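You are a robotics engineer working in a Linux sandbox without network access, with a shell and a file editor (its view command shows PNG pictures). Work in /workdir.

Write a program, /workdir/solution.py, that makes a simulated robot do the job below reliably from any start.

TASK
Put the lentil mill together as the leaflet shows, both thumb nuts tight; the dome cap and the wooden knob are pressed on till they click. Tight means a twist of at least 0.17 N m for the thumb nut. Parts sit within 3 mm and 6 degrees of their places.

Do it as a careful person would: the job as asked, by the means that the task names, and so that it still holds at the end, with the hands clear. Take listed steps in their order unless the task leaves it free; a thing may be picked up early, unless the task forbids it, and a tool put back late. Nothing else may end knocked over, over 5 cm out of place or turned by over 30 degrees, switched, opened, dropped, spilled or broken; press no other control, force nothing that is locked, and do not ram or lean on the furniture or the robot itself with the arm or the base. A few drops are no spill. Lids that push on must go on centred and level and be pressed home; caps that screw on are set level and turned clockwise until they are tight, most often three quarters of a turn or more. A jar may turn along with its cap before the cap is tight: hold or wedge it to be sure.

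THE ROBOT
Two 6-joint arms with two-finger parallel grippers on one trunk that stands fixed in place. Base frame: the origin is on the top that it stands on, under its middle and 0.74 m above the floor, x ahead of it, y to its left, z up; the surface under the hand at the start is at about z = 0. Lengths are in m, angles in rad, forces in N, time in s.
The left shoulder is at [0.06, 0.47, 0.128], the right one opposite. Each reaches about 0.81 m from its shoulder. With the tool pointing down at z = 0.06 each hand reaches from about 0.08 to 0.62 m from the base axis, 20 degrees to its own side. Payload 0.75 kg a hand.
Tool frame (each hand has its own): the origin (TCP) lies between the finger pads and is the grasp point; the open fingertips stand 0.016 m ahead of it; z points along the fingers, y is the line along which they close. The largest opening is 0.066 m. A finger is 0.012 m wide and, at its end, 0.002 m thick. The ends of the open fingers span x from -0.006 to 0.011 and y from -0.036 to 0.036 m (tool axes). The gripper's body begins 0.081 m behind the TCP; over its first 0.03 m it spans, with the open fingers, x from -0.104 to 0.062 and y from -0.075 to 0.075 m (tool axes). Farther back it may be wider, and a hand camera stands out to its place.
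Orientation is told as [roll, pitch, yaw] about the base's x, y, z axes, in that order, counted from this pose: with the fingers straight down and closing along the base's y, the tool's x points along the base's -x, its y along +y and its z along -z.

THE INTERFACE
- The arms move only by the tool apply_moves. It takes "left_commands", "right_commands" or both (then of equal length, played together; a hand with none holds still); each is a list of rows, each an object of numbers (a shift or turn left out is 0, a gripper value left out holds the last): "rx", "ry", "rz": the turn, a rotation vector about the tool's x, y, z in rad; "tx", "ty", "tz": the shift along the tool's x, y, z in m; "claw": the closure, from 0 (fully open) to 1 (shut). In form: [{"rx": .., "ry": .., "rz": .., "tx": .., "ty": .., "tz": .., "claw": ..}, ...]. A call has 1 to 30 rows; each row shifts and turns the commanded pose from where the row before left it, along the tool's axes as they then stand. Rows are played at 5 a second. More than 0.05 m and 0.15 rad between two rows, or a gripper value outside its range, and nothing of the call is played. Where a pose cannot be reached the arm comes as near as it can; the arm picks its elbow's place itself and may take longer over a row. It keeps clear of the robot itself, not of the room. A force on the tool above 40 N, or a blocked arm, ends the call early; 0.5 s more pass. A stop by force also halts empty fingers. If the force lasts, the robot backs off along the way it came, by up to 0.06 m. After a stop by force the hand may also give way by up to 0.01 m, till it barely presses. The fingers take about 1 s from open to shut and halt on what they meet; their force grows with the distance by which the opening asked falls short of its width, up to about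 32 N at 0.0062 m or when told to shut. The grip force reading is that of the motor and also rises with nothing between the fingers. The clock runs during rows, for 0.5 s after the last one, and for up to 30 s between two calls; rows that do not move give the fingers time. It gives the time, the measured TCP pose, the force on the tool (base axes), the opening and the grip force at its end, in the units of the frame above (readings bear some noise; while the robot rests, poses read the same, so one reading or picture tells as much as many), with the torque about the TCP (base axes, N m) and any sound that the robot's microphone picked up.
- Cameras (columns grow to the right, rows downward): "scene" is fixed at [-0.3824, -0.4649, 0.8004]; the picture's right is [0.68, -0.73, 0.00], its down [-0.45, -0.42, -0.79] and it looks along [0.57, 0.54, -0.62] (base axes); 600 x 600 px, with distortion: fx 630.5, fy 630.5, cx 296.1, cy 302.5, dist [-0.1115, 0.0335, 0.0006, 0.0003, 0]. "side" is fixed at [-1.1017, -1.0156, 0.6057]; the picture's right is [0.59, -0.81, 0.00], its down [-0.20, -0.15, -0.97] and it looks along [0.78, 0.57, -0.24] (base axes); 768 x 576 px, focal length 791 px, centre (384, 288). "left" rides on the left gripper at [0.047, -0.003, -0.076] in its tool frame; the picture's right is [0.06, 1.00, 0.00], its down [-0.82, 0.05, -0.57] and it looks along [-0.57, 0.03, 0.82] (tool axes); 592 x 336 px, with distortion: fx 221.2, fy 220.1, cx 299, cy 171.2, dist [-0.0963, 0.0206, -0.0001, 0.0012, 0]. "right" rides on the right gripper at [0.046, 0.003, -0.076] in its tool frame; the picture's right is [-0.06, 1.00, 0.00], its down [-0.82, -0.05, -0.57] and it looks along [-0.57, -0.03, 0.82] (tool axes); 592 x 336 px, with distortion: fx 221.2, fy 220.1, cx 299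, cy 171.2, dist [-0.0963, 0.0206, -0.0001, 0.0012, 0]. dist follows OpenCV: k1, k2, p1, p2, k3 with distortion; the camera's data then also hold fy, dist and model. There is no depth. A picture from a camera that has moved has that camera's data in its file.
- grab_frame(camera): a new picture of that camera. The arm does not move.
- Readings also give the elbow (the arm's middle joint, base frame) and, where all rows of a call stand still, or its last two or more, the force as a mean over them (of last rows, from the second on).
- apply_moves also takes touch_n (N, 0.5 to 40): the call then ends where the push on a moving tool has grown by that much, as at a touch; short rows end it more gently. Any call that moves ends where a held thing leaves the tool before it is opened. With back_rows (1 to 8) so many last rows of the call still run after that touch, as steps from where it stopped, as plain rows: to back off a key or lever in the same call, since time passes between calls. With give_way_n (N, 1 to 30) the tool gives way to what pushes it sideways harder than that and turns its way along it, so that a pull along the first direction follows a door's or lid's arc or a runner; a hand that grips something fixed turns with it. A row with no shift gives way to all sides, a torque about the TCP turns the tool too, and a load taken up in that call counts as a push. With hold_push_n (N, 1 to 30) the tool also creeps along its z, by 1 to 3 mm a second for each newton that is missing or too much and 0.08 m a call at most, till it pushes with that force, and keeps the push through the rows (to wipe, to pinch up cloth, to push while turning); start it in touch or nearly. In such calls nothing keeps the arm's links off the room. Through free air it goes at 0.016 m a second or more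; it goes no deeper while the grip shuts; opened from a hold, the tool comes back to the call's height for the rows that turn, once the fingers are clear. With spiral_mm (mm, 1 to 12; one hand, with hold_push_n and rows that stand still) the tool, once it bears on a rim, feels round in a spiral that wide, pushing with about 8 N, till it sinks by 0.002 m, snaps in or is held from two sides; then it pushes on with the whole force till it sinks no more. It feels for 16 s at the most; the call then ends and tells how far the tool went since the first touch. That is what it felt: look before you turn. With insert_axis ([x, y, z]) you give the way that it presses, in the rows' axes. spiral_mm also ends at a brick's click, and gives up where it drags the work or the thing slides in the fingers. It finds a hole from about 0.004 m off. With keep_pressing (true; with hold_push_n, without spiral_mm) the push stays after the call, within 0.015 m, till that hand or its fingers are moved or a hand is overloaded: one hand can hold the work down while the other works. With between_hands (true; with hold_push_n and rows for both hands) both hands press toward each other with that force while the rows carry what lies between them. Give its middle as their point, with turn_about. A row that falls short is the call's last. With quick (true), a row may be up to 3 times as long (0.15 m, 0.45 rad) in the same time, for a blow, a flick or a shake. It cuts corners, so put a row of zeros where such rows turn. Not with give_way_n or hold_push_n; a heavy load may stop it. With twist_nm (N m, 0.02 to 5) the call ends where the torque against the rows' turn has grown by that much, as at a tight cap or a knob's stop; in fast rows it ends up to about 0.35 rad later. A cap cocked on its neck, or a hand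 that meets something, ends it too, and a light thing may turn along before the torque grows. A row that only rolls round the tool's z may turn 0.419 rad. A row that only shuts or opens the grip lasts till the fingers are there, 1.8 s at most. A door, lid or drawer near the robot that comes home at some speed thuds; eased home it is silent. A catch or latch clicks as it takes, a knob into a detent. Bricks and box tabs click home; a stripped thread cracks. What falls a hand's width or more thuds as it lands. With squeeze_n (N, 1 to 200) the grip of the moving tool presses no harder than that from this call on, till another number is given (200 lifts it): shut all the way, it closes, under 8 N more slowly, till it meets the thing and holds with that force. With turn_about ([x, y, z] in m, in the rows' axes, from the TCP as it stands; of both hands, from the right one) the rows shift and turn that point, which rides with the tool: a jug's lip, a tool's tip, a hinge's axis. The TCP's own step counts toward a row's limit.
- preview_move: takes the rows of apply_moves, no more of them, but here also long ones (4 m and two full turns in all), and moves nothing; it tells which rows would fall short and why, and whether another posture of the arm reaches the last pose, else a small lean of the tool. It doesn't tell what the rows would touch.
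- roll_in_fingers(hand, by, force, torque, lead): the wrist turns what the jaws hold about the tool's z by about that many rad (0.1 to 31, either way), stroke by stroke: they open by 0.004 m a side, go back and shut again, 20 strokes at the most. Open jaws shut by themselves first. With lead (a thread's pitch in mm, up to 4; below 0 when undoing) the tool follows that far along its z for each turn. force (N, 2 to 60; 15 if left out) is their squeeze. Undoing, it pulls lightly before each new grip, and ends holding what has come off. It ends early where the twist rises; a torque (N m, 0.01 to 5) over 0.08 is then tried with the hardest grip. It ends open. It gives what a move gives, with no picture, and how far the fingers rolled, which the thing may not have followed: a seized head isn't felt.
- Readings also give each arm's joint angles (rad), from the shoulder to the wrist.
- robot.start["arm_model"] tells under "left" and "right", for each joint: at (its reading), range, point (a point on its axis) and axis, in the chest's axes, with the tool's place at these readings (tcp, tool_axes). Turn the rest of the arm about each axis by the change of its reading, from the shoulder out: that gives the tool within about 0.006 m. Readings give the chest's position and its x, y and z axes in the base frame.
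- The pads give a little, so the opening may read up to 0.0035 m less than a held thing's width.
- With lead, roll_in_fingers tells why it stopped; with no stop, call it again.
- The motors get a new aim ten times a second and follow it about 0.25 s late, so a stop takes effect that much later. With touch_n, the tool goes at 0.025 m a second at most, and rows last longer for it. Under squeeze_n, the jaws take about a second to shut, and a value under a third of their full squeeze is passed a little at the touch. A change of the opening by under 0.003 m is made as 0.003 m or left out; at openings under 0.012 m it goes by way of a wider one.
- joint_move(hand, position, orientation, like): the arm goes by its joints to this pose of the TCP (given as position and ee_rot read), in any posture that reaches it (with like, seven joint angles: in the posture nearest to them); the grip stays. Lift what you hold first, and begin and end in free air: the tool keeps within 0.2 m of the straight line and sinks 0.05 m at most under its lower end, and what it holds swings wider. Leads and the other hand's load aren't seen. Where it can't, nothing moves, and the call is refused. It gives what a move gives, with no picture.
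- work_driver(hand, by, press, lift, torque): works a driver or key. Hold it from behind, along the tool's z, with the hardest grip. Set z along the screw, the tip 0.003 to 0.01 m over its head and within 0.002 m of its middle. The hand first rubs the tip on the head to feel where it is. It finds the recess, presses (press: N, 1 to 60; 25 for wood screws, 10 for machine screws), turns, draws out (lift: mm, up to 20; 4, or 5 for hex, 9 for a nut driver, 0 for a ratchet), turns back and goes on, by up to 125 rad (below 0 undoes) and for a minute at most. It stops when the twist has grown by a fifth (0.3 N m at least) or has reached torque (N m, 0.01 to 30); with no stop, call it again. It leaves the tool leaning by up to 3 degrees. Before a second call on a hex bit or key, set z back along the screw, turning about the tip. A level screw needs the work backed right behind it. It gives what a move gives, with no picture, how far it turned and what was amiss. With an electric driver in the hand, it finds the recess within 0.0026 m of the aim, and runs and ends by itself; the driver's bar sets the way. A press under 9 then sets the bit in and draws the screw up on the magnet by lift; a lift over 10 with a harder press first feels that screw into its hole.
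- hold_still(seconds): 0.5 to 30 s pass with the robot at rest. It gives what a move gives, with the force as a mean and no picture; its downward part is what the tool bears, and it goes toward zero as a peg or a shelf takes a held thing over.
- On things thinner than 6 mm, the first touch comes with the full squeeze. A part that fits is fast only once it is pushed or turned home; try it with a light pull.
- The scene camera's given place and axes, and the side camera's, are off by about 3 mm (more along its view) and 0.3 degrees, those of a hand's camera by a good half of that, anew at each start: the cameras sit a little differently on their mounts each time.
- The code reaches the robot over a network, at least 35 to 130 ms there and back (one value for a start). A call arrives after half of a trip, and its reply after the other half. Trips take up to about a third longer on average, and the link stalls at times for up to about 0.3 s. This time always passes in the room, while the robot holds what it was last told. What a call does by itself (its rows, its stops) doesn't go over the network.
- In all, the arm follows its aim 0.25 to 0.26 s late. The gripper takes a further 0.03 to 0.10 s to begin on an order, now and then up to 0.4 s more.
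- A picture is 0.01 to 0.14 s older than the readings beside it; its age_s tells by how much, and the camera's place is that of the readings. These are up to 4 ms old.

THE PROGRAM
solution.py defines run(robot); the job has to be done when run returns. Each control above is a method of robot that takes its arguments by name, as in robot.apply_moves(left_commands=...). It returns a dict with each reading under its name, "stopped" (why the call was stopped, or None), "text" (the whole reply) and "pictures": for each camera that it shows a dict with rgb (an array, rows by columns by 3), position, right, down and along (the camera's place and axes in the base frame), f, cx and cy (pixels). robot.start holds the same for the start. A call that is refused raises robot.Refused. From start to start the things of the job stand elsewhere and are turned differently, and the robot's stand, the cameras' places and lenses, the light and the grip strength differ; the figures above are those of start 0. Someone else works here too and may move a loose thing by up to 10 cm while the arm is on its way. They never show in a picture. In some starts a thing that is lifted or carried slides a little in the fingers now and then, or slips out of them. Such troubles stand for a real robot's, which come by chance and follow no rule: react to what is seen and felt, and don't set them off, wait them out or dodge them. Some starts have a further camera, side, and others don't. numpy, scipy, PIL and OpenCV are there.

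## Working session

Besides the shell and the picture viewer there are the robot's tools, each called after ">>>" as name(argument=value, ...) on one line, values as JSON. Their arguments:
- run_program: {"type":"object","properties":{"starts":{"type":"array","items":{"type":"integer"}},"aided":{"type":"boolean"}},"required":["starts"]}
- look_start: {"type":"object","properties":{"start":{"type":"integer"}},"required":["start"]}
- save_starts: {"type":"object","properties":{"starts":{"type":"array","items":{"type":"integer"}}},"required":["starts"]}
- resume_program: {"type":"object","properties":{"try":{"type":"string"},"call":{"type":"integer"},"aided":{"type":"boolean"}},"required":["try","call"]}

Start 0 reads:
time: 0.0
left_position: [0.2943, 0.4246, 0.3509]
left_ee_rot: [0.005, 0.016, 0.002]
left_wrist_force: [0.0, -0.8, 0.1]
left_torque: [-0.03, 0.0, -0.05]
left_opening: 0.0659
left_finger_force: 0.0
left_joint angles: [0.192, -0.305, 0.0, 1.47, -0.002, 1.995, 0.192]
left_elbow: [0.0271, 0.476, 0.432]
right_position: [0.3002, -0.4703, 0.3243]
right_ee_rot: [-0.002, 0.014, 0.007]
right_wrist_force: [0.0, 0.9, 0.1]
right_torque: [0.03, 0.04, -0.01]
right_opening: 0.0659
right_finger_force: 0.0
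right_joint angles: [0.0, -0.333, 0.0, 1.59, -0.002, 1.901, -0.007]
right_elbow: [0.0183, -0.47, 0.4308]
chest position: [-0.0, 0.0, 0.1281]
chest axes: [[1.0, 0.0, 0.0], [0.0, 1.0, 0.0], [0.0, 0.0, 1.0]]
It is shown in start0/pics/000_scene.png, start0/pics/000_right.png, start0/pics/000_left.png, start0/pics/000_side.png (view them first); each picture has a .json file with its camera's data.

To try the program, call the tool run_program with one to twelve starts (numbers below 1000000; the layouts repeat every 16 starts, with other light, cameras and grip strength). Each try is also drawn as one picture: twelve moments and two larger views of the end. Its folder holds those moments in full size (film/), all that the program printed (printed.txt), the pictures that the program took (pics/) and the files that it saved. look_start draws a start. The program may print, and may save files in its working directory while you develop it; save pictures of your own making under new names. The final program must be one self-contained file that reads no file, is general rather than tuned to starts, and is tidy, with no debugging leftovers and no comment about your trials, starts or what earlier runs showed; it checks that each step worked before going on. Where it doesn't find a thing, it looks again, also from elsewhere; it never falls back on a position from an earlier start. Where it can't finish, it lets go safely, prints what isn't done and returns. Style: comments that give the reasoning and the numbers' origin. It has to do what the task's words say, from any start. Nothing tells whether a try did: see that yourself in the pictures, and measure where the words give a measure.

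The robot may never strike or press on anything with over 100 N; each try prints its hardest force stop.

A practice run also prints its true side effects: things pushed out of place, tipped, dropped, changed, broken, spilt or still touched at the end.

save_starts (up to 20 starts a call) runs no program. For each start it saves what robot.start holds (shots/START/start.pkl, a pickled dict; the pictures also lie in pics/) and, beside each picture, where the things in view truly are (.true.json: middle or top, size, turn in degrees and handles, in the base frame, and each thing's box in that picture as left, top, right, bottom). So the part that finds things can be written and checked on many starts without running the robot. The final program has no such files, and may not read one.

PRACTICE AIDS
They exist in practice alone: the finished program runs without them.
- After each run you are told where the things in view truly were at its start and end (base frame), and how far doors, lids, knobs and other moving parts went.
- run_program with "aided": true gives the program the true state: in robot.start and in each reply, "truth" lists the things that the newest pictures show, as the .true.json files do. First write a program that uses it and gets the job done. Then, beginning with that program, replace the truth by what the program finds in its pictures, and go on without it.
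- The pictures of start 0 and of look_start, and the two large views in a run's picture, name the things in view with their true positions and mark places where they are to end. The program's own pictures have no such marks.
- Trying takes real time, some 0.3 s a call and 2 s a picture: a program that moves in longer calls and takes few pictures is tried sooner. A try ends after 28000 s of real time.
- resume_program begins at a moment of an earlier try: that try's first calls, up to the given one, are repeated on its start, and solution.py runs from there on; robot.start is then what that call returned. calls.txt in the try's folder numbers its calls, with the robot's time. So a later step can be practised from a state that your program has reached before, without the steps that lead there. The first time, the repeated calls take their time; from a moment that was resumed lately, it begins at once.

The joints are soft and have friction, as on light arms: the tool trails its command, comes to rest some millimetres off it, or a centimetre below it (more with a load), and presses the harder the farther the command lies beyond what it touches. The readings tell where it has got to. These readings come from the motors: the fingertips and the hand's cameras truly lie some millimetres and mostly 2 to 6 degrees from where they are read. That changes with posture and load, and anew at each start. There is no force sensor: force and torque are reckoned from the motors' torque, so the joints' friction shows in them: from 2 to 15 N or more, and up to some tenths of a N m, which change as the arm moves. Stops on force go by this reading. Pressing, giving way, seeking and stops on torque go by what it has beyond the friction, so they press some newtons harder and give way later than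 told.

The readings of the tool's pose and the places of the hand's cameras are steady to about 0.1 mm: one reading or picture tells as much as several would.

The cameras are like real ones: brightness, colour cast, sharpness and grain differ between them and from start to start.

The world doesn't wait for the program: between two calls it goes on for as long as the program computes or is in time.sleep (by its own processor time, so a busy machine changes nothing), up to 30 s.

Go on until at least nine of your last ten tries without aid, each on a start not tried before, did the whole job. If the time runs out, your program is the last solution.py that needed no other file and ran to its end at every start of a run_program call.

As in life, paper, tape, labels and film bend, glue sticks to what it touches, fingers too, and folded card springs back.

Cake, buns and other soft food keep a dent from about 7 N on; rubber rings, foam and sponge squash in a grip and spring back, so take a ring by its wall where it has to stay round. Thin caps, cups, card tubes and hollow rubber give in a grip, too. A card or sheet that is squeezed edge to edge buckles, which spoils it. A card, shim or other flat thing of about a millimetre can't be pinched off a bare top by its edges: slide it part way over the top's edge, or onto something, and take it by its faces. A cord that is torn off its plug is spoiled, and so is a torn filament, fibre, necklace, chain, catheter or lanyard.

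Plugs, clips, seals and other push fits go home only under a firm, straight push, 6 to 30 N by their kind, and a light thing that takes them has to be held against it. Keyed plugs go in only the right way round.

```bash
cd /workdir; ls -laR . | head -50; cat start0/pics/*.json; nproc; free -g
```

```text
.:
total 16
drwxr-xr-x  4 agent agent 4096 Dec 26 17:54 .
drwxr-xr-x 22 root  root  4096 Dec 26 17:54 ..
drwxr-xr-x  2 agent agent 4096 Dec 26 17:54 pics
drwxr-xr-x  3 agent agent 4096 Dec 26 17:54 start0

./pics:
total 8
drwxr-xr-x 2 agent agent 4096 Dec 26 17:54 .
drwxr-xr-x 4 agent agent 4096 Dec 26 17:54 ..

./start0:
total 12
drwxr-xr-x 3 agent agent 4096 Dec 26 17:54 .
drwxr-xr-x 4 agent agent 4096 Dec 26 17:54 ..
drwxr-xr-x 2 agent agent 4096 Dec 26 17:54 pics

./start0/pics:
total 1820
drwxr-xr-x 2 agent agent   4096 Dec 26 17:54 .
drwxr-xr-x 3 agent agent   4096 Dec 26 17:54 ..
-rw-r--r-- 1 agent agent    275 Jan  1  1970 000_left.json
-rw-r--r-- 1 agent agent 278102 Jan  1  1970 000_left.png
-rw-r--r-- 1 agent agent    278 Jan  1  1970 000_right.json
-rw-r--r-- 1 agent agent 284263 Jan  1  1970 000_right.png
-rw-r--r-- 1 agent agent    277 Jan  1  1970 000_scene.json
-rw-r--r-- 1 agent agent 534391 Jan  1  1970 000_scene.png
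-rw-r--r-- 1 agent agent    199 Jan  1  1970 000_side.json
-rw-r--r-- 1 agent agent 733346 Jan  1  1970 000_side.png
{"position": [0.2486, 0.4219, 0.4279], "right": [-0.0606, 0.9981, 0.0075], "down": [0.8256, 0.046, 0.5624], "along": [0.561, 0.0403, -0.8268], "f": 221.2, "cx": 299.0, "cy": 171.2, "fy": 220.1, "dist": [-0.0963, 0.0206, -0.0001, 0.0012, 0], "model": "radial", "age_s": 0.019}{"position": [0.2549, -0.4669, 0.401], "right": [0.053, 0.9986, -0.0011], "down": [0.8251, -0.0432, 0.5633], "along": [0.5625, -0.0308, -0.8262], "f": 221.2, "cx": 299.0, "cy": 171.2, "fy": 220.1, "dist": [-0.0963, 0.0206, -0.0001, 0.0012, 0], "model": "radial", "age_s": 0.013}{"position": [-0.3824, -0.4649, 0.8004], "right": [0.6838, -0.7297, 0.0], "down": [-0.4513, -0.4229, -0.7858], "along": [0.5734, 0.5373, -0.6185], "f": 630.5, "cx": 296.1, "cy": 302.5, "fy": 630.5, "dist": [-0.1115, 0.0335, 0.0006, 0.0003, 0], "model": "radial", "age_s": 0.04}{"position": [-1.1017, -1.0156, 0.6057], "right": [0.593, -0.8052, 0.0], "down": [-0.1972, -0.1452, -0.9696], "along": [0.7807, 0.5749, -0.2448], "f": 791.3, "cx": 384.0, "cy": 288.0, "age_s": 0.048}2
               total        used        free      shared  buff/cache   available
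Mem:               3           0           3           0           0           3
Swap:              0           0           0
```

View /workdir/start0/pics/000_scene.png

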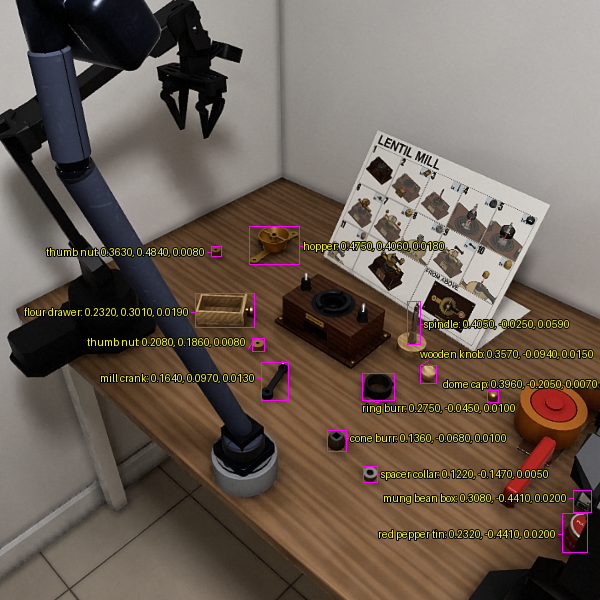

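View /workdir/start0/pics/000_right.png

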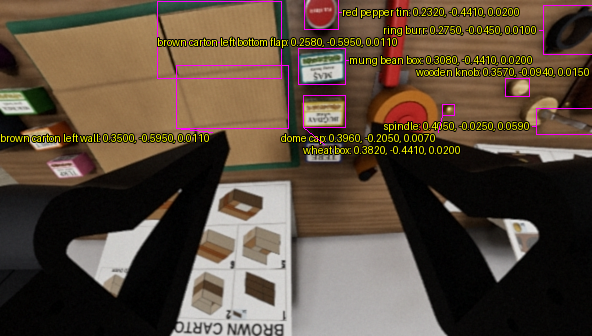

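View /workdir/start0/pics/000_left.png

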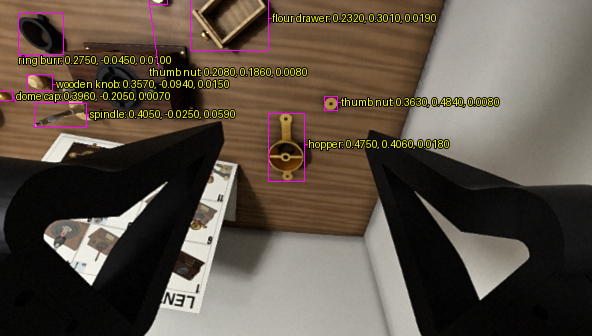

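View /workdir/start0/pics/000_side.png

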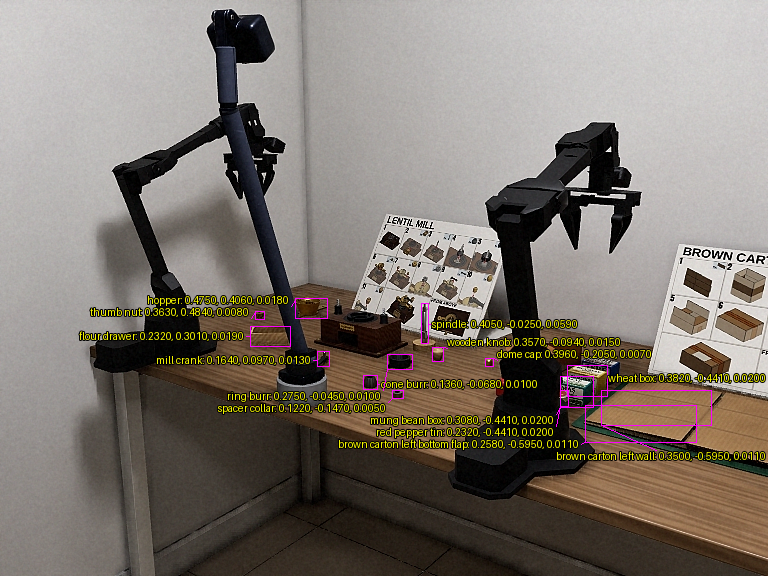

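>>> save_starts(starts=[0,1,2,3,4,5,6,7,8,9,10,11,12,13,14,15])

```text
shots/0: start.pkl, pics/000_scene.true.json, pics/000_right.true.json, pics/000_left.true.json, pics/000_side.true.json
shots/1: start.pkl, pics/000_scene.true.json, pics/000_right.true.json, pics/000_left.true.json, pics/000_side.true.json
shots/2: start.pkl, pics/000_scene.true.json, pics/000_right.true.json, pics/000_left.true.json, pics/000_side.true.json
shots/3: start.pkl, pics/000_scene.true.json, pics/000_right.true.json, pics/000_left.true.json, pics/000_side.true.json
shots/4: start.pkl, pics/000_scene.true.json, pics/000_right.true.json, pics/000_left.true.json, pics/000_side.true.json
shots/5: start.pkl, pics/000_scene.true.json, pics/000_right.true.json, pics/000_left.true.json, pics/000_side.true.json
shots/6: start.pkl, pics/000_scene.true.json, pics/000_right.true.json, pics/000_left.true.json, pics/000_side.true.json
shots/7: start.pkl, pics/000_scene.true.json, pics/000_right.true.json, pics/000_left.true.json, pics/000_side.true.json
shots/8: start.pkl, pics/000_scene.true.json, pics/000_right.true.json, pics/000_left.true.json, pics/000_side.true.json
shots/9: start.pkl, pics/000_scene.true.json, pics/000_right.true.json, pics/000_left.true.json, pics/000_side.true.json
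shots/10: start.pkl, pics/000_scene.true.json, pics/000_right.true.json, pics/000_left.true.json, pics/000_side.true.json
shots/11: start.pkl, pics/000_scene.true.json, pics/000_right.true.json, pics/000_left.true.json, pics/000_side.true.json
shots/12: start.pkl, pics/000_scene.true.json, pics/000_right.true.json, pics/000_left.true.json, pics/000_side.true.json
shots/13: start.pkl, pics/000_scene.true.json, pics/000_right.true.json, pics/000_left.true.json, pics/000_side.true.json
shots/14: start.pkl, pics/000_scene.true.json, pics/000_right.true.json, pics/000_left.true.json, pics/000_side.true.json
shots/15: start.pkl, pics/000_scene.true.json, pics/000_right.true.json, pics/000_left.true.json, pics/000_side.true.json
```

```bash
cd /workdir; ls -R shots/0; cat shots/0/pics/000_scene.true.json; echo; python3 -c "
import pickle
d=pickle.load(open('shots/0/start.pkl','rb'))
for k,v in d.items():
    if k=='pictures':
        for c,p in v.items(): print(c,{a:(b if a!='rgb' else b.shape) for a,b in p.items()})
    else: print(k,v)
"; python3 -c "import cv2,scipy,numpy,sys;print(cv2.__version__,scipy.__version__,numpy.__version__,sys.version)"; pip list 2>/dev/null; which gcc g++ cc
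```

```text
shots/0:
pics
start.pkl

shots/0/pics:
000_left.json
000_left.png
000_left.true.json
000_right.json
000_right.png
000_right.true.json
000_scene.json
000_scene.png
000_scene.true.json
000_side.json
000_side.png
000_side.true.json
{"time_s": 0.0, "things": [{"name": "flour drawer", "centre": [0.232, 0.301, 0.019], "size": [0.066, 0.111, 0.037], "yaw": 39.0, "tilt": 0, "foot_top_z": [0.0, 0.037], "box": [195, 293, 254, 327]}, {"name": "spindle", "centre": [0.405, -0.025, 0.059], "size": [0.016, 0.016, 0.108], "yaw": -88.0, "tilt": 0, "foot_top_z": [0.005, 0.113], "box": [407, 301, 420, 344]}, {"name": "cone burr", "centre": [0.136, -0.068, 0.01], "size": [0.029, 0.029, 0.02], "yaw": 87.0, "tilt": 0, "foot_top_z": [0.0, 0.02], "box": [327, 430, 346, 451]}, {"name": "ring burr", "centre": [0.275, -0.045, 0.01], "size": [0.047, 0.062, 0.02], "yaw": 70.0, "tilt": 0, "foot_top_z": [0.0, 0.02], "box": [362, 373, 394, 400]}, {"name": "hopper", "centre": [0.475, 0.406, 0.018], "size": [0.162, 0.071, 0.036], "yaw": -176.0, "tilt": 0, "foot_top_z": [0.0, 0.036], "box": [249, 226, 299, 264]}, {"name": "spacer collar", "centre": [0.122, -0.147, 0.005], "size": [0.02, 0.021, 0.01], "yaw": 171.0, "tilt": 0, "foot_top_z": [0.0, 0.01], "box": [363, 466, 377, 482]}, {"name": "mill crank", "centre": [0.164, 0.097, 0.013], "size": [0.083, 0.021, 0.025], "yaw": 18.0, "tilt": 0, "foot_top_z": [0.0, 0.025], "box": [261, 362, 288, 400]}, {"name": "thumb nut", "centre": [0.208, 0.186, 0.008], "size": [0.023, 0.024, 0.015], "yaw": -146.0, "tilt": 0, "foot_top_z": [0.0, 0.015], "box": [252, 338, 264, 351]}, {"name": "thumb nut", "centre": [0.363, 0.484, 0.008], "size": [0.023, 0.024, 0.015], "yaw": 163.0, "tilt": 0, "foot_top_z": [0.0, 0.015], "box": [211, 246, 221, 256]}, {"name": "dome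 cap", "centre": [0.396, -0.205, 0.007], "size": [0.017, 0.017, 0.014], "yaw": -145.0, "tilt": 0, "foot_top_z": [0.0, 0.015], "box": [487, 390, 498, 402]}, {"name": "wooden knob", "centre": [0.357, -0.094, 0.015], "size": [0.027, 0.026, 0.029], "yaw": -97.0, "tilt": 0, "foot_top_z": [0.0, 0.029], "box": [420, 365, 436, 383]}, {"name": "mung bean box", "centre": [0.308, -0.441, 0.02], "size": [0.068, 0.042, 0.04], "yaw": -88.0, "tilt": 0, "foot_top_z": [0.0, 0.04], "box": [573, 490, 591, 512]}, {"name": "red pepper tin", "centre": [0.232, -0.441, 0.02], "size": [0.045, 0.045, 0.04], "yaw": -90.0, "tilt": 0, "foot_top_z": [0.0, 0.04], "box": [562, 513, 587, 552]}, {"name": "wheat box", "centre": [0.382, -0.441, 0.02], "size": [0.068, 0.042, 0.04], "yaw": -92.0, "tilt": 0, "foot_top_z": [0.0, 0.04]}, {"name": "brown carton left bottom flap", "centre": [0.258, -0.595, 0.011], "handles": [[0.22, -0.624, 0.012]], "moves": "turns", "axis": [0.0, -1.0, 0.03], "pivot": [0.303, -0.595, 0.011], "now": 0.0, "shut_open": [90.0, 0.0]}, {"name": "brown carton left wall", "centre": [0.35, -0.595, 0.011], "moves": "turns", "axis": [-1.0, 0.0, 0.0], "pivot": [0.35, -0.685, 0.012], "now": 2.0, "shut_open": [90.0, 0.0]}]}
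stopped None
text time: 0.0
left_position: [0.2943, 0.4246, 0.3509]
left_ee_rot: [0.005, 0.016, 0.002]
left_wrist_force: [0.0, -0.8, 0.1]
left_torque: [-0.03, 0.0, -0.05]
left_opening: 0.0659
left_finger_force: 0.0
left_joint angles: [0.192, -0.305, 0.0, 1.47, -0.002, 1.995, 0.192]
left_elbow: [0.0271, 0.476, 0.432]
right_position: [0.3002, -0.4703, 0.3243]
right_ee_rot: [-0.002, 0.014, 0.007]
right_wrist_force: [0.0, 0.9, 0.1]
right_torque: [0.03, 0.04, -0.01]
right_opening: 0.0659
right_finger_force: 0.0
right_joint angles: [0.0, -0.333, 0.0, 1.59, -0.002, 1.901, -0.007]
right_elbow: [0.0183, -0.47, 0.4308]
chest position: [-0.0, 0.0, 0.1281]
chest axes: [[1.0, 0.0, 0.0], [0.0, 1.0, 0.0], [0.0, 0.0, 1.0]]
time 0.0
left_position [0.2943, 0.4246, 0.3509]
left_ee_rot [0.005, 0.016, 0.002]
left_wrist_force [0.0, -0.8, 0.1]
left_torque [-0.03, 0.0, -0.05]
left_opening 0.0659
left_finger_force 0.0
left_joint angles [0.192, -0.305, 0.0, 1.47, -0.002, 1.995, 0.192]
left_elbow [0.0271, 0.476, 0.432]
right_position [0.3002, -0.4703, 0.3243]
right_ee_rot [-0.002, 0.014, 0.007]
right_wrist_force [0.0, 0.9, 0.1]
right_torque [0.03, 0.04, -0.01]
right_opening 0.0659
right_finger_force 0.0
right_joint angles [0.0, -0.333, 0.0, 1.59, -0.002, 1.901, -0.007]
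right_elbow [0.0183, -0.47, 0.4308]
chest position [-0.0, 0.0, 0.1281]
chest axes [[1.0, 0.0, 0.0], [0.0, 1.0, 0.0], [0.0, 0.0, 1.0]]
scene {'position': array([-0.3824, -0.4649,  0.8004]), 'right': array([ 0.6838, -0.7297,  0.    ]), 'down': array([-0.4513, -0.4229, -0.7858]), 'along': array([ 0.5734,  0.5373, -0.6185]), 'f': 630.5, 'cx': 296.1, 'cy': 302.5, 'fy': 630.5, 'dist': array([-0.1115,  0.0335,  0.0006,  0.0003,  0.    ]), 'model': 'radial', 'age_s': 0.04, 'rgb': (600, 600, 3)}
right {'position': array([ 0.2549, -0.4669,  0.401 ]), 'right': array([ 0.053 ,  0.9986, -0.0011]), 'down': array([ 0.8251, -0.0432,  0.5633]), 'along': array([ 0.5625, -0.0308, -0.8262]), 'f': 221.2, 'cx': 299.0, 'cy': 171.2, 'fy': 220.1, 'dist': array([-0.0963,  0.0206, -0.0001,  0.0012,  0.    ]), 'model': 'radial', 'age_s': 0.013, 'rgb': (336, 592, 3)}
left {'position': array([0.2486, 0.4219, 0.4279]), 'right': array([-0.0606,  0.9981,  0.0075]), 'down': array([0.8256, 0.046 , 0.5624]), 'along': array([ 0.561 ,  0.0403, -0.8268]), 'f': 221.2, 'cx': 299.0, 'cy': 171.2, 'fy': 220.1, 'dist': array([-0.0963,  0.0206, -0.0001,  0.0012,  0.    ]), 'model': 'radial', 'age_s': 0.019, 'rgb': (336, 592, 3)}
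side {'position': array([-1.1017, -1.0156,  0.6057]), 'right': array([ 0.593 , -0.8052,  0.    ]), 'down': array([-0.1972, -0.1452, -0.9696]), 'along': array([ 0.7807,  0.5749, -0.2448]), 'f': 791.3, 'cx': 384.0, 'cy': 288.0, 'age_s': 0.048, 'rgb': (576, 768, 3)}
arm_model {'left': {'at': [0.19268, -0.30596, 0.0, 1.47027, -0.00175, 1.99439, 0.19216], 'range': [[-3.05433, 3.05433], [-1.81514, 1.22173], [0.0, 0.0], [0.03491, 3.10669], [-3.05433, 3.05433], [-1.8326, 2.19911], [-3.05433, 3.05433]], 'point': [[0.06, 0.47, -0.048], [0.06, 0.47, 0.0], [0.06, 0.47, 0.0], [0.0271, 0.4764, 0.304], [0.2074, 0.4412, 0.3831], [0.2975, 0.4236, 0.4226], [0.2958, 0.4242, 0.3179]], 'axis': [[0.0, 0.0, -1.0], [0.1915, 0.9815, 0.0], [0.0, 0.0, 0.0], [0.1915, 0.9815, 0.0], [-0.9015, 0.1759, -0.3953], [0.1909, 0.9816, 0.0016], [0.0166, -0.0048, 0.9999]], 'slides': [False, False, False, False, False, False, False], 'tcp': [0.2943, 0.4246, 0.2229], 'tool_axes': [[-0.9999, -0.001, 0.0158], [-0.001, 1.0, 0.0048], [-0.0158, 0.0048, -0.9999]]}, 'right': {'at': [0.00035, -0.33406, 0.0, 1.5893, -0.00192, 1.90136, -0.0075], 'range': [[-3.05433, 3.05433], [-1.81514, 1.22173], [0.0, 0.0], [0.03491, 3.10669], [-3.05433, 3.05433], [-1.8326, 2.19911], [-3.05433, 3.05433]], 'point': [[0.06, -0.47, -0.048], [0.06, -0.47, 0.0], [0.06, -0.47, 0.0], [0.0179, -0.47, 0.303], [0.208, -0.4699, 0.3651], [0.3031, -0.4699, 0.3961], [0.3015, -0.4701, 0.2914]], 'axis': [[0.0, 0.0, 1.0], [-0.0004, 1.0, 0.0], [0.0, 0.0, 0.0], [-0.0004, 1.0, 0.0], [0.9506, 0.0004, 0.3104], [0.0002, 1.0, -0.0018], [-0.0149, -0.0018, -0.9999]], 'slides': [False, False, False, False, False, False, False], 'tcp': [0.3002, -0.4703, 0.1964], 'tool_axes': [[-0.9999, -0.0065, 0.0141], [-0.0065, 1.0, -0.0017], [-0.0141, -0.0018, -0.9999]]}}
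4.12.0 1.16.1 2.3.5 3.13.15 (main, Aug  5 2026, 12:25:43) [GCC 15.3.0]which: no gcc in (/usr/local/sbin:/usr/local/bin:/usr/sbin:/usr/bin:/sbin:/bin)
which: no g++ in (/usr/local/sbin:/usr/local/bin:/usr/sbin:/usr/bin:/sbin:/bin)
which: no cc in (/usr/local/sbin:/usr/local/bin:/usr/sbin:/usr/bin:/sbin:/bin)
```

```bash
cd /workdir; mkdir -p tmp; python3 -c "
import cv2,numpy as np
ims=[cv2.imread(f'shots/{i}/pics/000_scene.png') for i in range(16)]
for k in range(2):
    rows=[np.hstack([cv2.resize(im,(450,450),interpolation=cv2.INTER_AREA) for im in ims[k*8+r*4:k*8+r*4+4]]) for r in range(2)]
    cv2.imwrite(f'tmp/m{k}.png',np.vstack(rows))
im=ims[0][120:360,310:560]
cv2.imwrite('tmp/leaf.png',cv2.resize(im,None,fx=4,fy=4,interpolation=cv2.INTER_CUBIC))
"
```

```text
(no output)
```

View /workdir/tmp/m0.png

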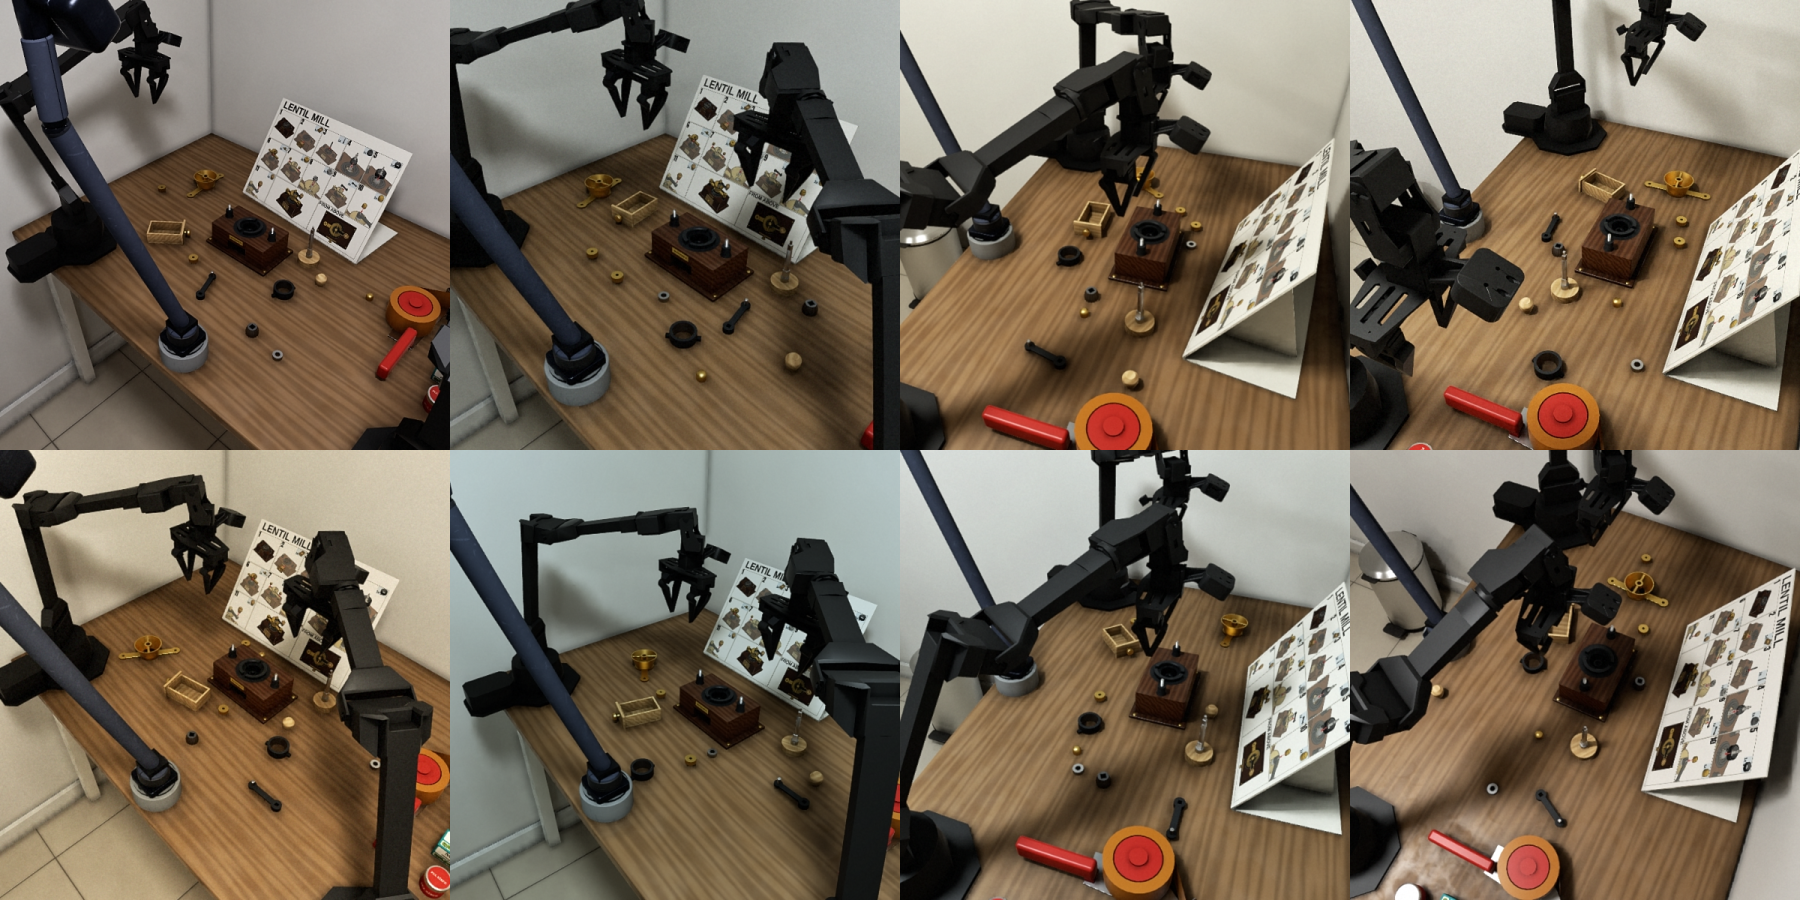

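View /workdir/tmp/m1.png

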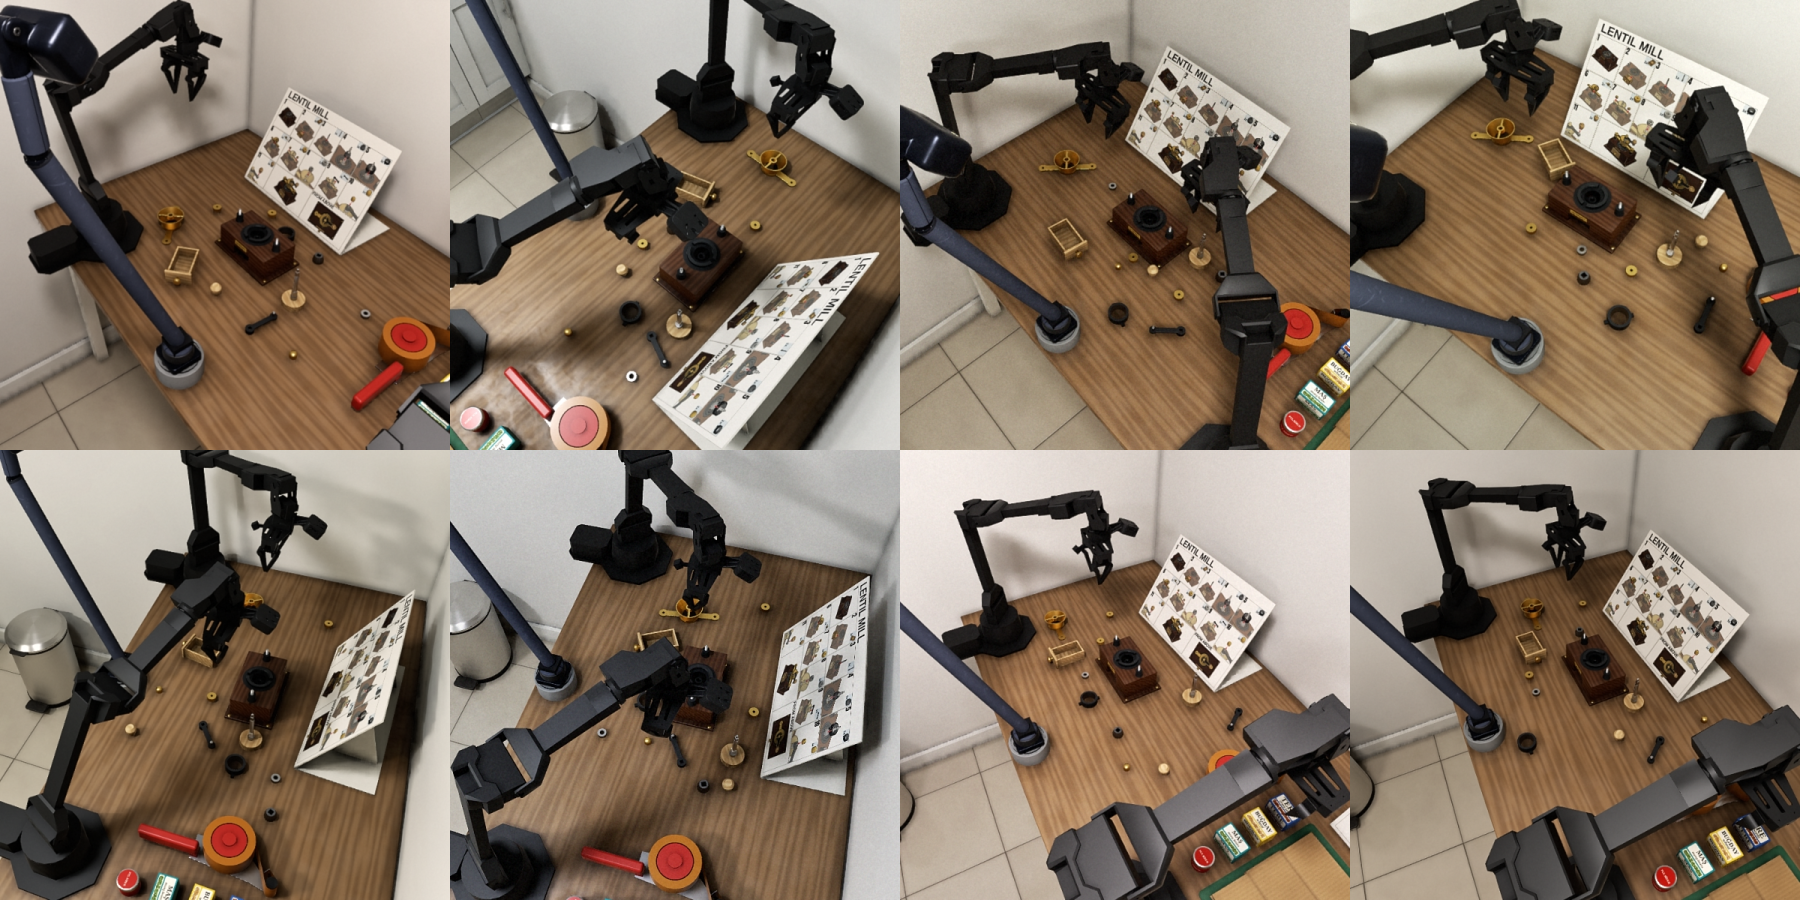

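View /workdir/tmp/leaf.png

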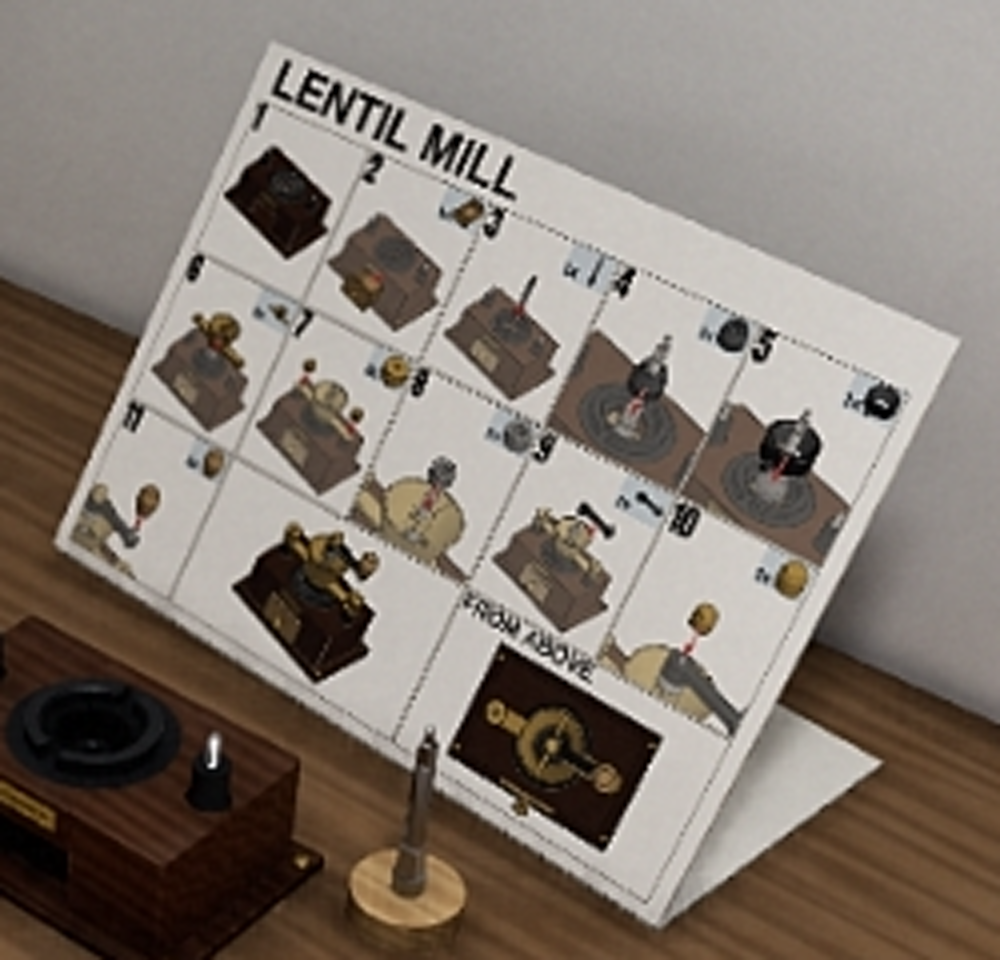

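```bash
cd /workdir; cat > tab.py <<'E'
import json,glob,pickle,numpy as np
for s in range(16):
    T={}
    for f in glob.glob(f'shots/{s}/pics/*.true.json'):
        for t in json.load(open(f))['things']:
            T[(t['name'],tuple(t['centre']))]=t
    d=pickle.load(open(f'shots/{s}/start.pkl','rb'))
    print(s,'L',d['left_position'],'R',d['right_position'],'sh',d['arm_model']['left']['point'][1],d['arm_model']['right']['point'][1], 'scene',d['pictures']['scene']['position'],d['pictures']['scene']['f'],d['pictures']['left']['f'], d['pictures']['left']['rgb'].shape)
    print('   ',' '.join(f"{t['name'].split()[-1] if 'burr' not in t['name'] else t['name'][:4]}({t['centre'][0]*1000:.0f},{t['centre'][1]*1000:.0f},{t.get('yaw',0):.0f})" for k,t in sorted(T.items()) if 'carton' not in t['name'] and 'box' not in t['name'] and 'tin' not in t['name']))
E
python3 tab.py
```

```text
0 L [0.2943, 0.4246, 0.3509] R [0.3002, -0.4703, 0.3243] sh [0.06, 0.47, 0.0] [0.06, -0.47, 0.0] scene [-0.3824 -0.4649  0.8004] 630.5 221.2 (336, 592, 3)
    cone(136,-68,87) cap(396,-205,-145) drawer(232,301,39) hopper(475,406,-176) crank(164,97,18) ring(275,-45,70) collar(122,-147,171) spindle(405,-25,-88) nut(208,186,-146) nut(363,484,163) knob(357,-94,-97)
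1 L [0.2955, 0.1954, 0.304] R [0.3435, -0.0775, 0.2525] sh [0.06, 0.47, 0.0] [0.06, -0.47, 0.0] scene [-0.2383 -0.4604  0.6418] 656.8 221.2 (336, 592, 3)
    cone(396,-167,67) cap(143,-131,-61) drawer(366,301,-83) hopper(371,438,14) crank(283,-86,12) leaflet(587,139,-91) gun(364,-365,0) ring(181,-51,-142) collar(225,45,-36) spindle(416,-93,-100) block(416,-93,-100) nut(195,146,-59) nut(204,242,60) knob(263,-221,-156)
2 L [0.3047, 0.1803, 0.2541] R [0.3409, -0.0855, 0.2526] sh [0.06, 0.47, 0.0] [0.06, -0.47, 0.0] scene [ 0.4946 -0.6411  0.6287] 584.8 221.2 (336, 592, 3)
    cone(268,-84,51) cap(271,-131,-1) drawer(192,134,3) hopper(254,346,147) crank(240,-241,168) leaflet(591,18,-98) gun(364,-365,0) ring(184,7,-34) collar(429,126,83) spindle(377,-127,-111) block(377,-127,-111) nut(382,242,-101) nut(428,193,-164) knob(395,-251,77)
3 L [0.3089, 0.2831, 0.3066] R [0.3005, -0.4702, 0.3244] sh [0.06, 0.47, 0.0] [0.06, -0.47, 0.0] scene [ 0.5645 -0.7084  0.749 ] 684.4 221.2 (336, 592, 3)
    cone(230,14,3) cap(392,-76,-164) drawer(236,251,-106) hopper(412,326,1) crank(185,74,95) gun(364,-365,0) ring(330,-258,80) collar(470,-198,-4) spindle(288,-87,-88) nut(450,204,112) nut(462,132,-93) knob(239,-156,-104)
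4 L [0.2939, 0.1979, 0.2798] R [0.3441, -0.0761, 0.2523] sh [0.06, 0.47, 0.0] [0.06, -0.47, 0.0] scene [-0.2385 -0.447   0.8038] 602.3 221.2 (336, 592, 3)
    cone(136,50,-53) cap(449,135,3) drawer(212,166,-168) hopper(238,349,-34) crank(148,-160,92) leaflet(584,121,-89) gun(364,-365,0) ring(255,-99,-169) collar(375,-270,-171) spindle(436,-83,-107) block(436,-83,-107) nut(242,62,110) nut(447,194,62) knob(318,-72,-24)
5 L [0.3129, 0.165, 0.2542] R [0.3332, -0.114, 0.2529] sh [0.06, 0.47, 0.0] [0.06, -0.47, 0.0] scene [-0.2517 -0.5463  0.6615] 594.9 221.2 (336, 592, 3)
    cone(438,117,85) cap(527,-212,142) drawer(187,189,-106) hopper(338,375,-124) crank(293,-204,92) leaflet(620,122,-89) gun(364,-365,0) ring(97,25,-84) collar(249,-20,177) spindle(404,-115,-63) block(404,-115,-63) nut(195,-12,-151) nut(288,225,163) knob(357,-213,-6)
6 L [0.2927, 0.2, 0.311] R [0.3436, -0.0756, 0.252] sh [0.06, 0.47, 0.0] [0.06, -0.47, 0.0] scene [ 0.4719 -0.6624  0.668 ] 581.1 221.2 (336, 592, 3)
    cone(290,-204,121) cap(215,-152,60) drawer(188,213,44) hopper(458,378,-100) crank(435,-242,-90) leaflet(616,20,-89) gun(364,-365,0) ring(213,-78,-31) collar(235,-195,108) spindle(446,-87,-110) block(446,-87,-110) nut(191,327,25) nut(205,8,106) knob(451,30,7)
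7 L [0.2825, 0.214, 0.2844] R [0.2858, -0.0286, 0.2527] sh [0.06, 0.47, 0.0] [0.06, -0.47, 0.0] scene [ 0.5024 -0.4014  0.8987] 612.5 221.2 (336, 592, 3)
    cone(439,88,-171) cap(295,-113,-172) drawer(208,161,-161) hopper(342,331,-4) crank(382,-239,-29) leaflet(604,87,-84) gun(364,-365,0) ring(205,34,-83) collar(264,-253,-138) spindle(389,-97,-123) block(389,-97,-123) nut(324,438,-154) nut(396,225,-39) knob(52,-120,-25)
8 L [0.3462, 0.4843, 0.3323] R [0.3, -0.4701, 0.324] sh [0.06, 0.47, 0.0] [0.06, -0.47, 0.0] scene [-0.2764 -0.5038  0.8661] 650.9 221.2 (336, 592, 3)
    cone(454,55,-156) cap(206,-118,-128) drawer(158,227,-49) hopper(231,397,-133) crank(207,-14,-5) ring(449,170,155) collar(412,-138,-126) spindle(307,-9,-108) nut(370,372,-115) nut(478,260,-65) knob(181,122,-169)
9 L [0.3513, 0.3218, 0.282] R [0.2852, -0.0314, 0.2522] sh [0.06, 0.47, 0.0] [0.06, -0.47, 0.0] scene [ 0.582  -0.2962  0.904 ] 567.5 221.2 (336, 592, 3)
    cone(230,103,110) cap(233,-243,128) drawer(202,224,104) hopper(302,425,176) crank(403,-141,-23) leaflet(568,-19,-92) gun(364,-365,0) ring(304,-121,14) collar(401,-219,-65) spindle(404,-74,-89) block(404,-74,-89) nut(207,21,124) nut(379,242,34) knob(221,-62,76)
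10 L [0.3393, 0.2452, 0.2549] R [0.3368, -0.1031, 0.2529] sh [0.06, 0.47, 0.0] [0.06, -0.47, 0.0] scene [-0.2339 -0.4885  1.1385] 718.3 221.2 (336, 592, 3)
    cone(389,-145,-136) cap(219,45,161) drawer(168,179,-7) hopper(327,391,-39) crank(189,-161,137) leaflet(616,153,-90) gun(364,-365,0) ring(132,-56,162) collar(376,250,-157) spindle(386,-72,-89) block(386,-72,-89) nut(261,36,21) nut(272,-114,-144) knob(270,-25,165)
11 L [0.3363, 0.2486, 0.2544] R [0.3328, -0.1144, 0.2532] sh [0.06, 0.47, 0.0] [0.06, -0.47, 0.0] scene [-0.1712 -0.2596  0.918 ] 636.9 221.2 (336, 592, 3)
    cone(199,-13,-105) cap(396,-242,4) drawer(411,220,-30) hopper(401,391,121) crank(276,-261,7) leaflet(585,60,-92) gun(364,-365,0) ring(167,-123,51) collar(251,30,78) spindle(349,-132,-79) block(349,-132,-79) nut(227,151,166) nut(269,-86,-122) knob(419,-172,151)
12 L [0.3148, 0.2756, 0.2785] R [0.2851, -0.0325, 0.252] sh [0.06, 0.47, 0.0] [0.06, -0.47, 0.0] scene [ 0.5308 -0.7908  1.0883] 718.3 221.2 (336, 592, 3)
    cone(462,-251,-24) cap(95,3,-28) drawer(154,159,-102) hopper(237,380,124) crank(262,-94,-52) leaflet(594,85,-94) gun(364,-365,0) ring(352,-155,4) collar(450,-159,113) spindle(367,-77,-89) block(367,-77,-89) nut(235,20,-88) nut(471,380,80) knob(82,-143,160)
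13 L [0.3153, 0.1588, 0.2542] R [0.3212, -0.1462, 0.2539] sh [0.06, 0.47, 0.0] [0.06, -0.47, 0.0] scene [ 0.4593 -0.6102  1.1499] 718.3 221.2 (336, 592, 3)
    cone(416,-168,-68) cap(265,-93,-36) drawer(207,171,-62) hopper(265,299,9) crank(337,-99,123) leaflet(625,99,-88) gun(364,-365,0) ring(234,5,119) collar(155,-102,-14) spindle(463,-79,-57) block(463,-79,-57) nut(461,373,-56) nut(490,43,156) knob(468,-154,17)
14 L [0.3253, 0.2637, 0.2823] R [0.3001, -0.4694, 0.3242] sh [0.06, 0.47, 0.0] [0.06, -0.47, 0.0] scene [-0.0367 -0.598   0.8886] 534.7 221.2 (336, 592, 3)
    cone(223,-61,110) cap(196,-163,-5) drawer(203,270,-90) hopper(235,433,85) crank(526,-170,-148) ring(200,75,-94) collar(228,169,51) spindle(463,-51,-117) nut(331,279,68) nut(417,387,79) knob(272,-215,-91)
15 L [0.3351, 0.2507, 0.2542] R [0.3004, -0.4698, 0.3242] sh [0.06, 0.47, 0.0] [0.06, -0.47, 0.0] scene [-0.0119 -0.5867  0.9049] 539.8 221.2 (336, 592, 3)
    cone(376,238,65) cap(542,-195,44) drawer(210,224,2) hopper(273,387,-97) crank(376,-219,-143) leaflet(595,98,-87) gun(364,-365,0) ring(89,-69,1) collar(167,73,146) spindle(395,-70,-86) nut(170,135,-49) nut(440,353,-31) knob(309,-148,-154)
```

```bash
cd /workdir; grep -h -o '{"name": "[a-z ]*leaflet[^}]*}' shots/1/pics/000_scene.true.json; grep -h -o '{"name": "[a-z ]*block[^}]*}' shots/1/pics/000_scene.true.json;  grep -h -o '{"name": "[a-z ]*gun[^}]*}' shots/1/pics/000_scene.true.json; cat shots/*/pics/*.true.json | grep -o '"name": "[^"]*"' | sort | uniq -c
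cat > lib0.py <<'E'
import numpy as np, cv2, pickle, time
from scipy.spatial.transform import Rotation as Rot
R0=np.diag([-1.,1,-1])
def rpy(r,p,y): return Rot.from_euler('xyz',[r,p,y]).as_matrix()@R0
def pose(rd,h): return np.array(rd[h+'_position'],float), rpy(*rd[h+'_ee_rot'])
def rows_between(p0,Ra,p1,Rb,step=0.04,rstep=0.13,claw=None,nmin=1):
    rv=Rot.from_matrix(Ra.T@Rb).as_rotvec()
    n=max(nmin,int(np.ceil(max(np.linalg.norm(p1-p0)/step,np.linalg.norm(rv)/rstep))))
    rows=[];R=Ra
    for i in range(n):
        t=R.T@(p1-p0)/n
        r=dict(tx=t[0],ty=t[1],tz=t[2],rx=rv[0]/n,ry=rv[1]/n,rz=rv[2]/n)
        r={k:float(v) for k,v in r.items()}
        if claw is not None: r['claw']=claw
        rows.append(r); R=R@Rot.from_rotvec(rv/n).as_matrix()
    return rows
class Arm:
    def __init__(s,robot,h):
        s.r=robot;s.h=h;s.last=robot.start;s.p,s.R=pose(robot.start,h)
    def go(s,p,R=None,claw=None,step=0.04,rstep=0.13,**kw):
        p=np.array(p,float);R=s.R if R is None else R
        rows=rows_between(s.p,s.R,p,R,step,rstep,claw)
        for i in range(0,len(rows),30):
            s.last=s.r.apply_moves(**{s.h+'_commands':rows[i:i+30]},**kw)
        s.p,s.R=p,R
        q,Q=pose(s.last,s.h)
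        print(s.h,'go',np.round(p,4),'err mm',np.round((q-p)*1000,1),'deg',np.round(np.degrees(Rot.from_matrix(Q@R.T).as_rotvec()),2),'F',s.last[s.h+'_wrist_force'],s.last['stopped'])
        return s.last
E
cat > e1.py <<'E'
def run(robot):
    L=Arm(robot,'left');Rr=Arm(robot,'right')
    print(robot.start.get('truth'))
    log=[]
    def shot(a):
        r=robot.grab_frame(camera=a.h);log.append(r)
    Rr.go([0.3,-0.35,0.3],rpy(0,0,0))
    r=L.go([0.35,0.2,0.25],rpy(0,-0.4,0))
    print(r['text']);print(r.keys(),r['pictures'].keys())
    shot(L);print(log[-1]['text'])
    for z,x in((0.21,0.53),(0.14,0.49)):
        for y in (0.28,0.2,0.12,0.04,0.0)[::1 if z>0.2 else -1]:
            L.go([x,y,z],rpy(0,-0.3,0));shot(L)
    pickle.dump(log,open('log.pkl','wb'))
E
cat lib0.py e1.py > solution.py
```

```text
{"name": "mill leaflet", "centre": [0.587, 0.139, 0.133], "size": [0.42, 0.193, 0.265], "yaw": -91.0, "tilt": 0, "foot_top_z": [0.0, 0.265], "box": [279, 100, 546, 353]}
{"name": "spindle block", "centre": [0.416, -0.093, 0.009], "size": [0.054, 0.054, 0.017], "yaw": -100.0, "tilt": 0, "foot_top_z": [0.0, 0.017], "box": [426, 361, 464, 395]}
{"name": "red tape gun", "centre": [0.364, -0.365, 0.029], "size": [0.307, 0.125, 0.058], "yaw": 0.0, "tilt": 0, "foot_top_z": [0.0, 0.058], "handles": [[0.27, -0.382, 0.029]], "box": [547, 559, 565, 601]}
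     12 "name": "brown carton left bottom flap"
     12 "name": "brown carton left wall"
     64 "name": "cone burr"
      4 "name": "cress seed box"
     64 "name": "dome cap"
     64 "name": "flour drawer"
     64 "name": "hopper"
     64 "name": "mill crank"
     48 "name": "mill leaflet"
     32 "name": "mung bean box"
     20 "name": "red pepper tin"
     52 "name": "red tape gun"
     64 "name": "ring burr"
     64 "name": "spacer collar"
     44 "name": "spindle block"
     64 "name": "spindle"
    128 "name": "thumb nut"
     32 "name": "wheat box"
     64 "name": "wooden knob"
```

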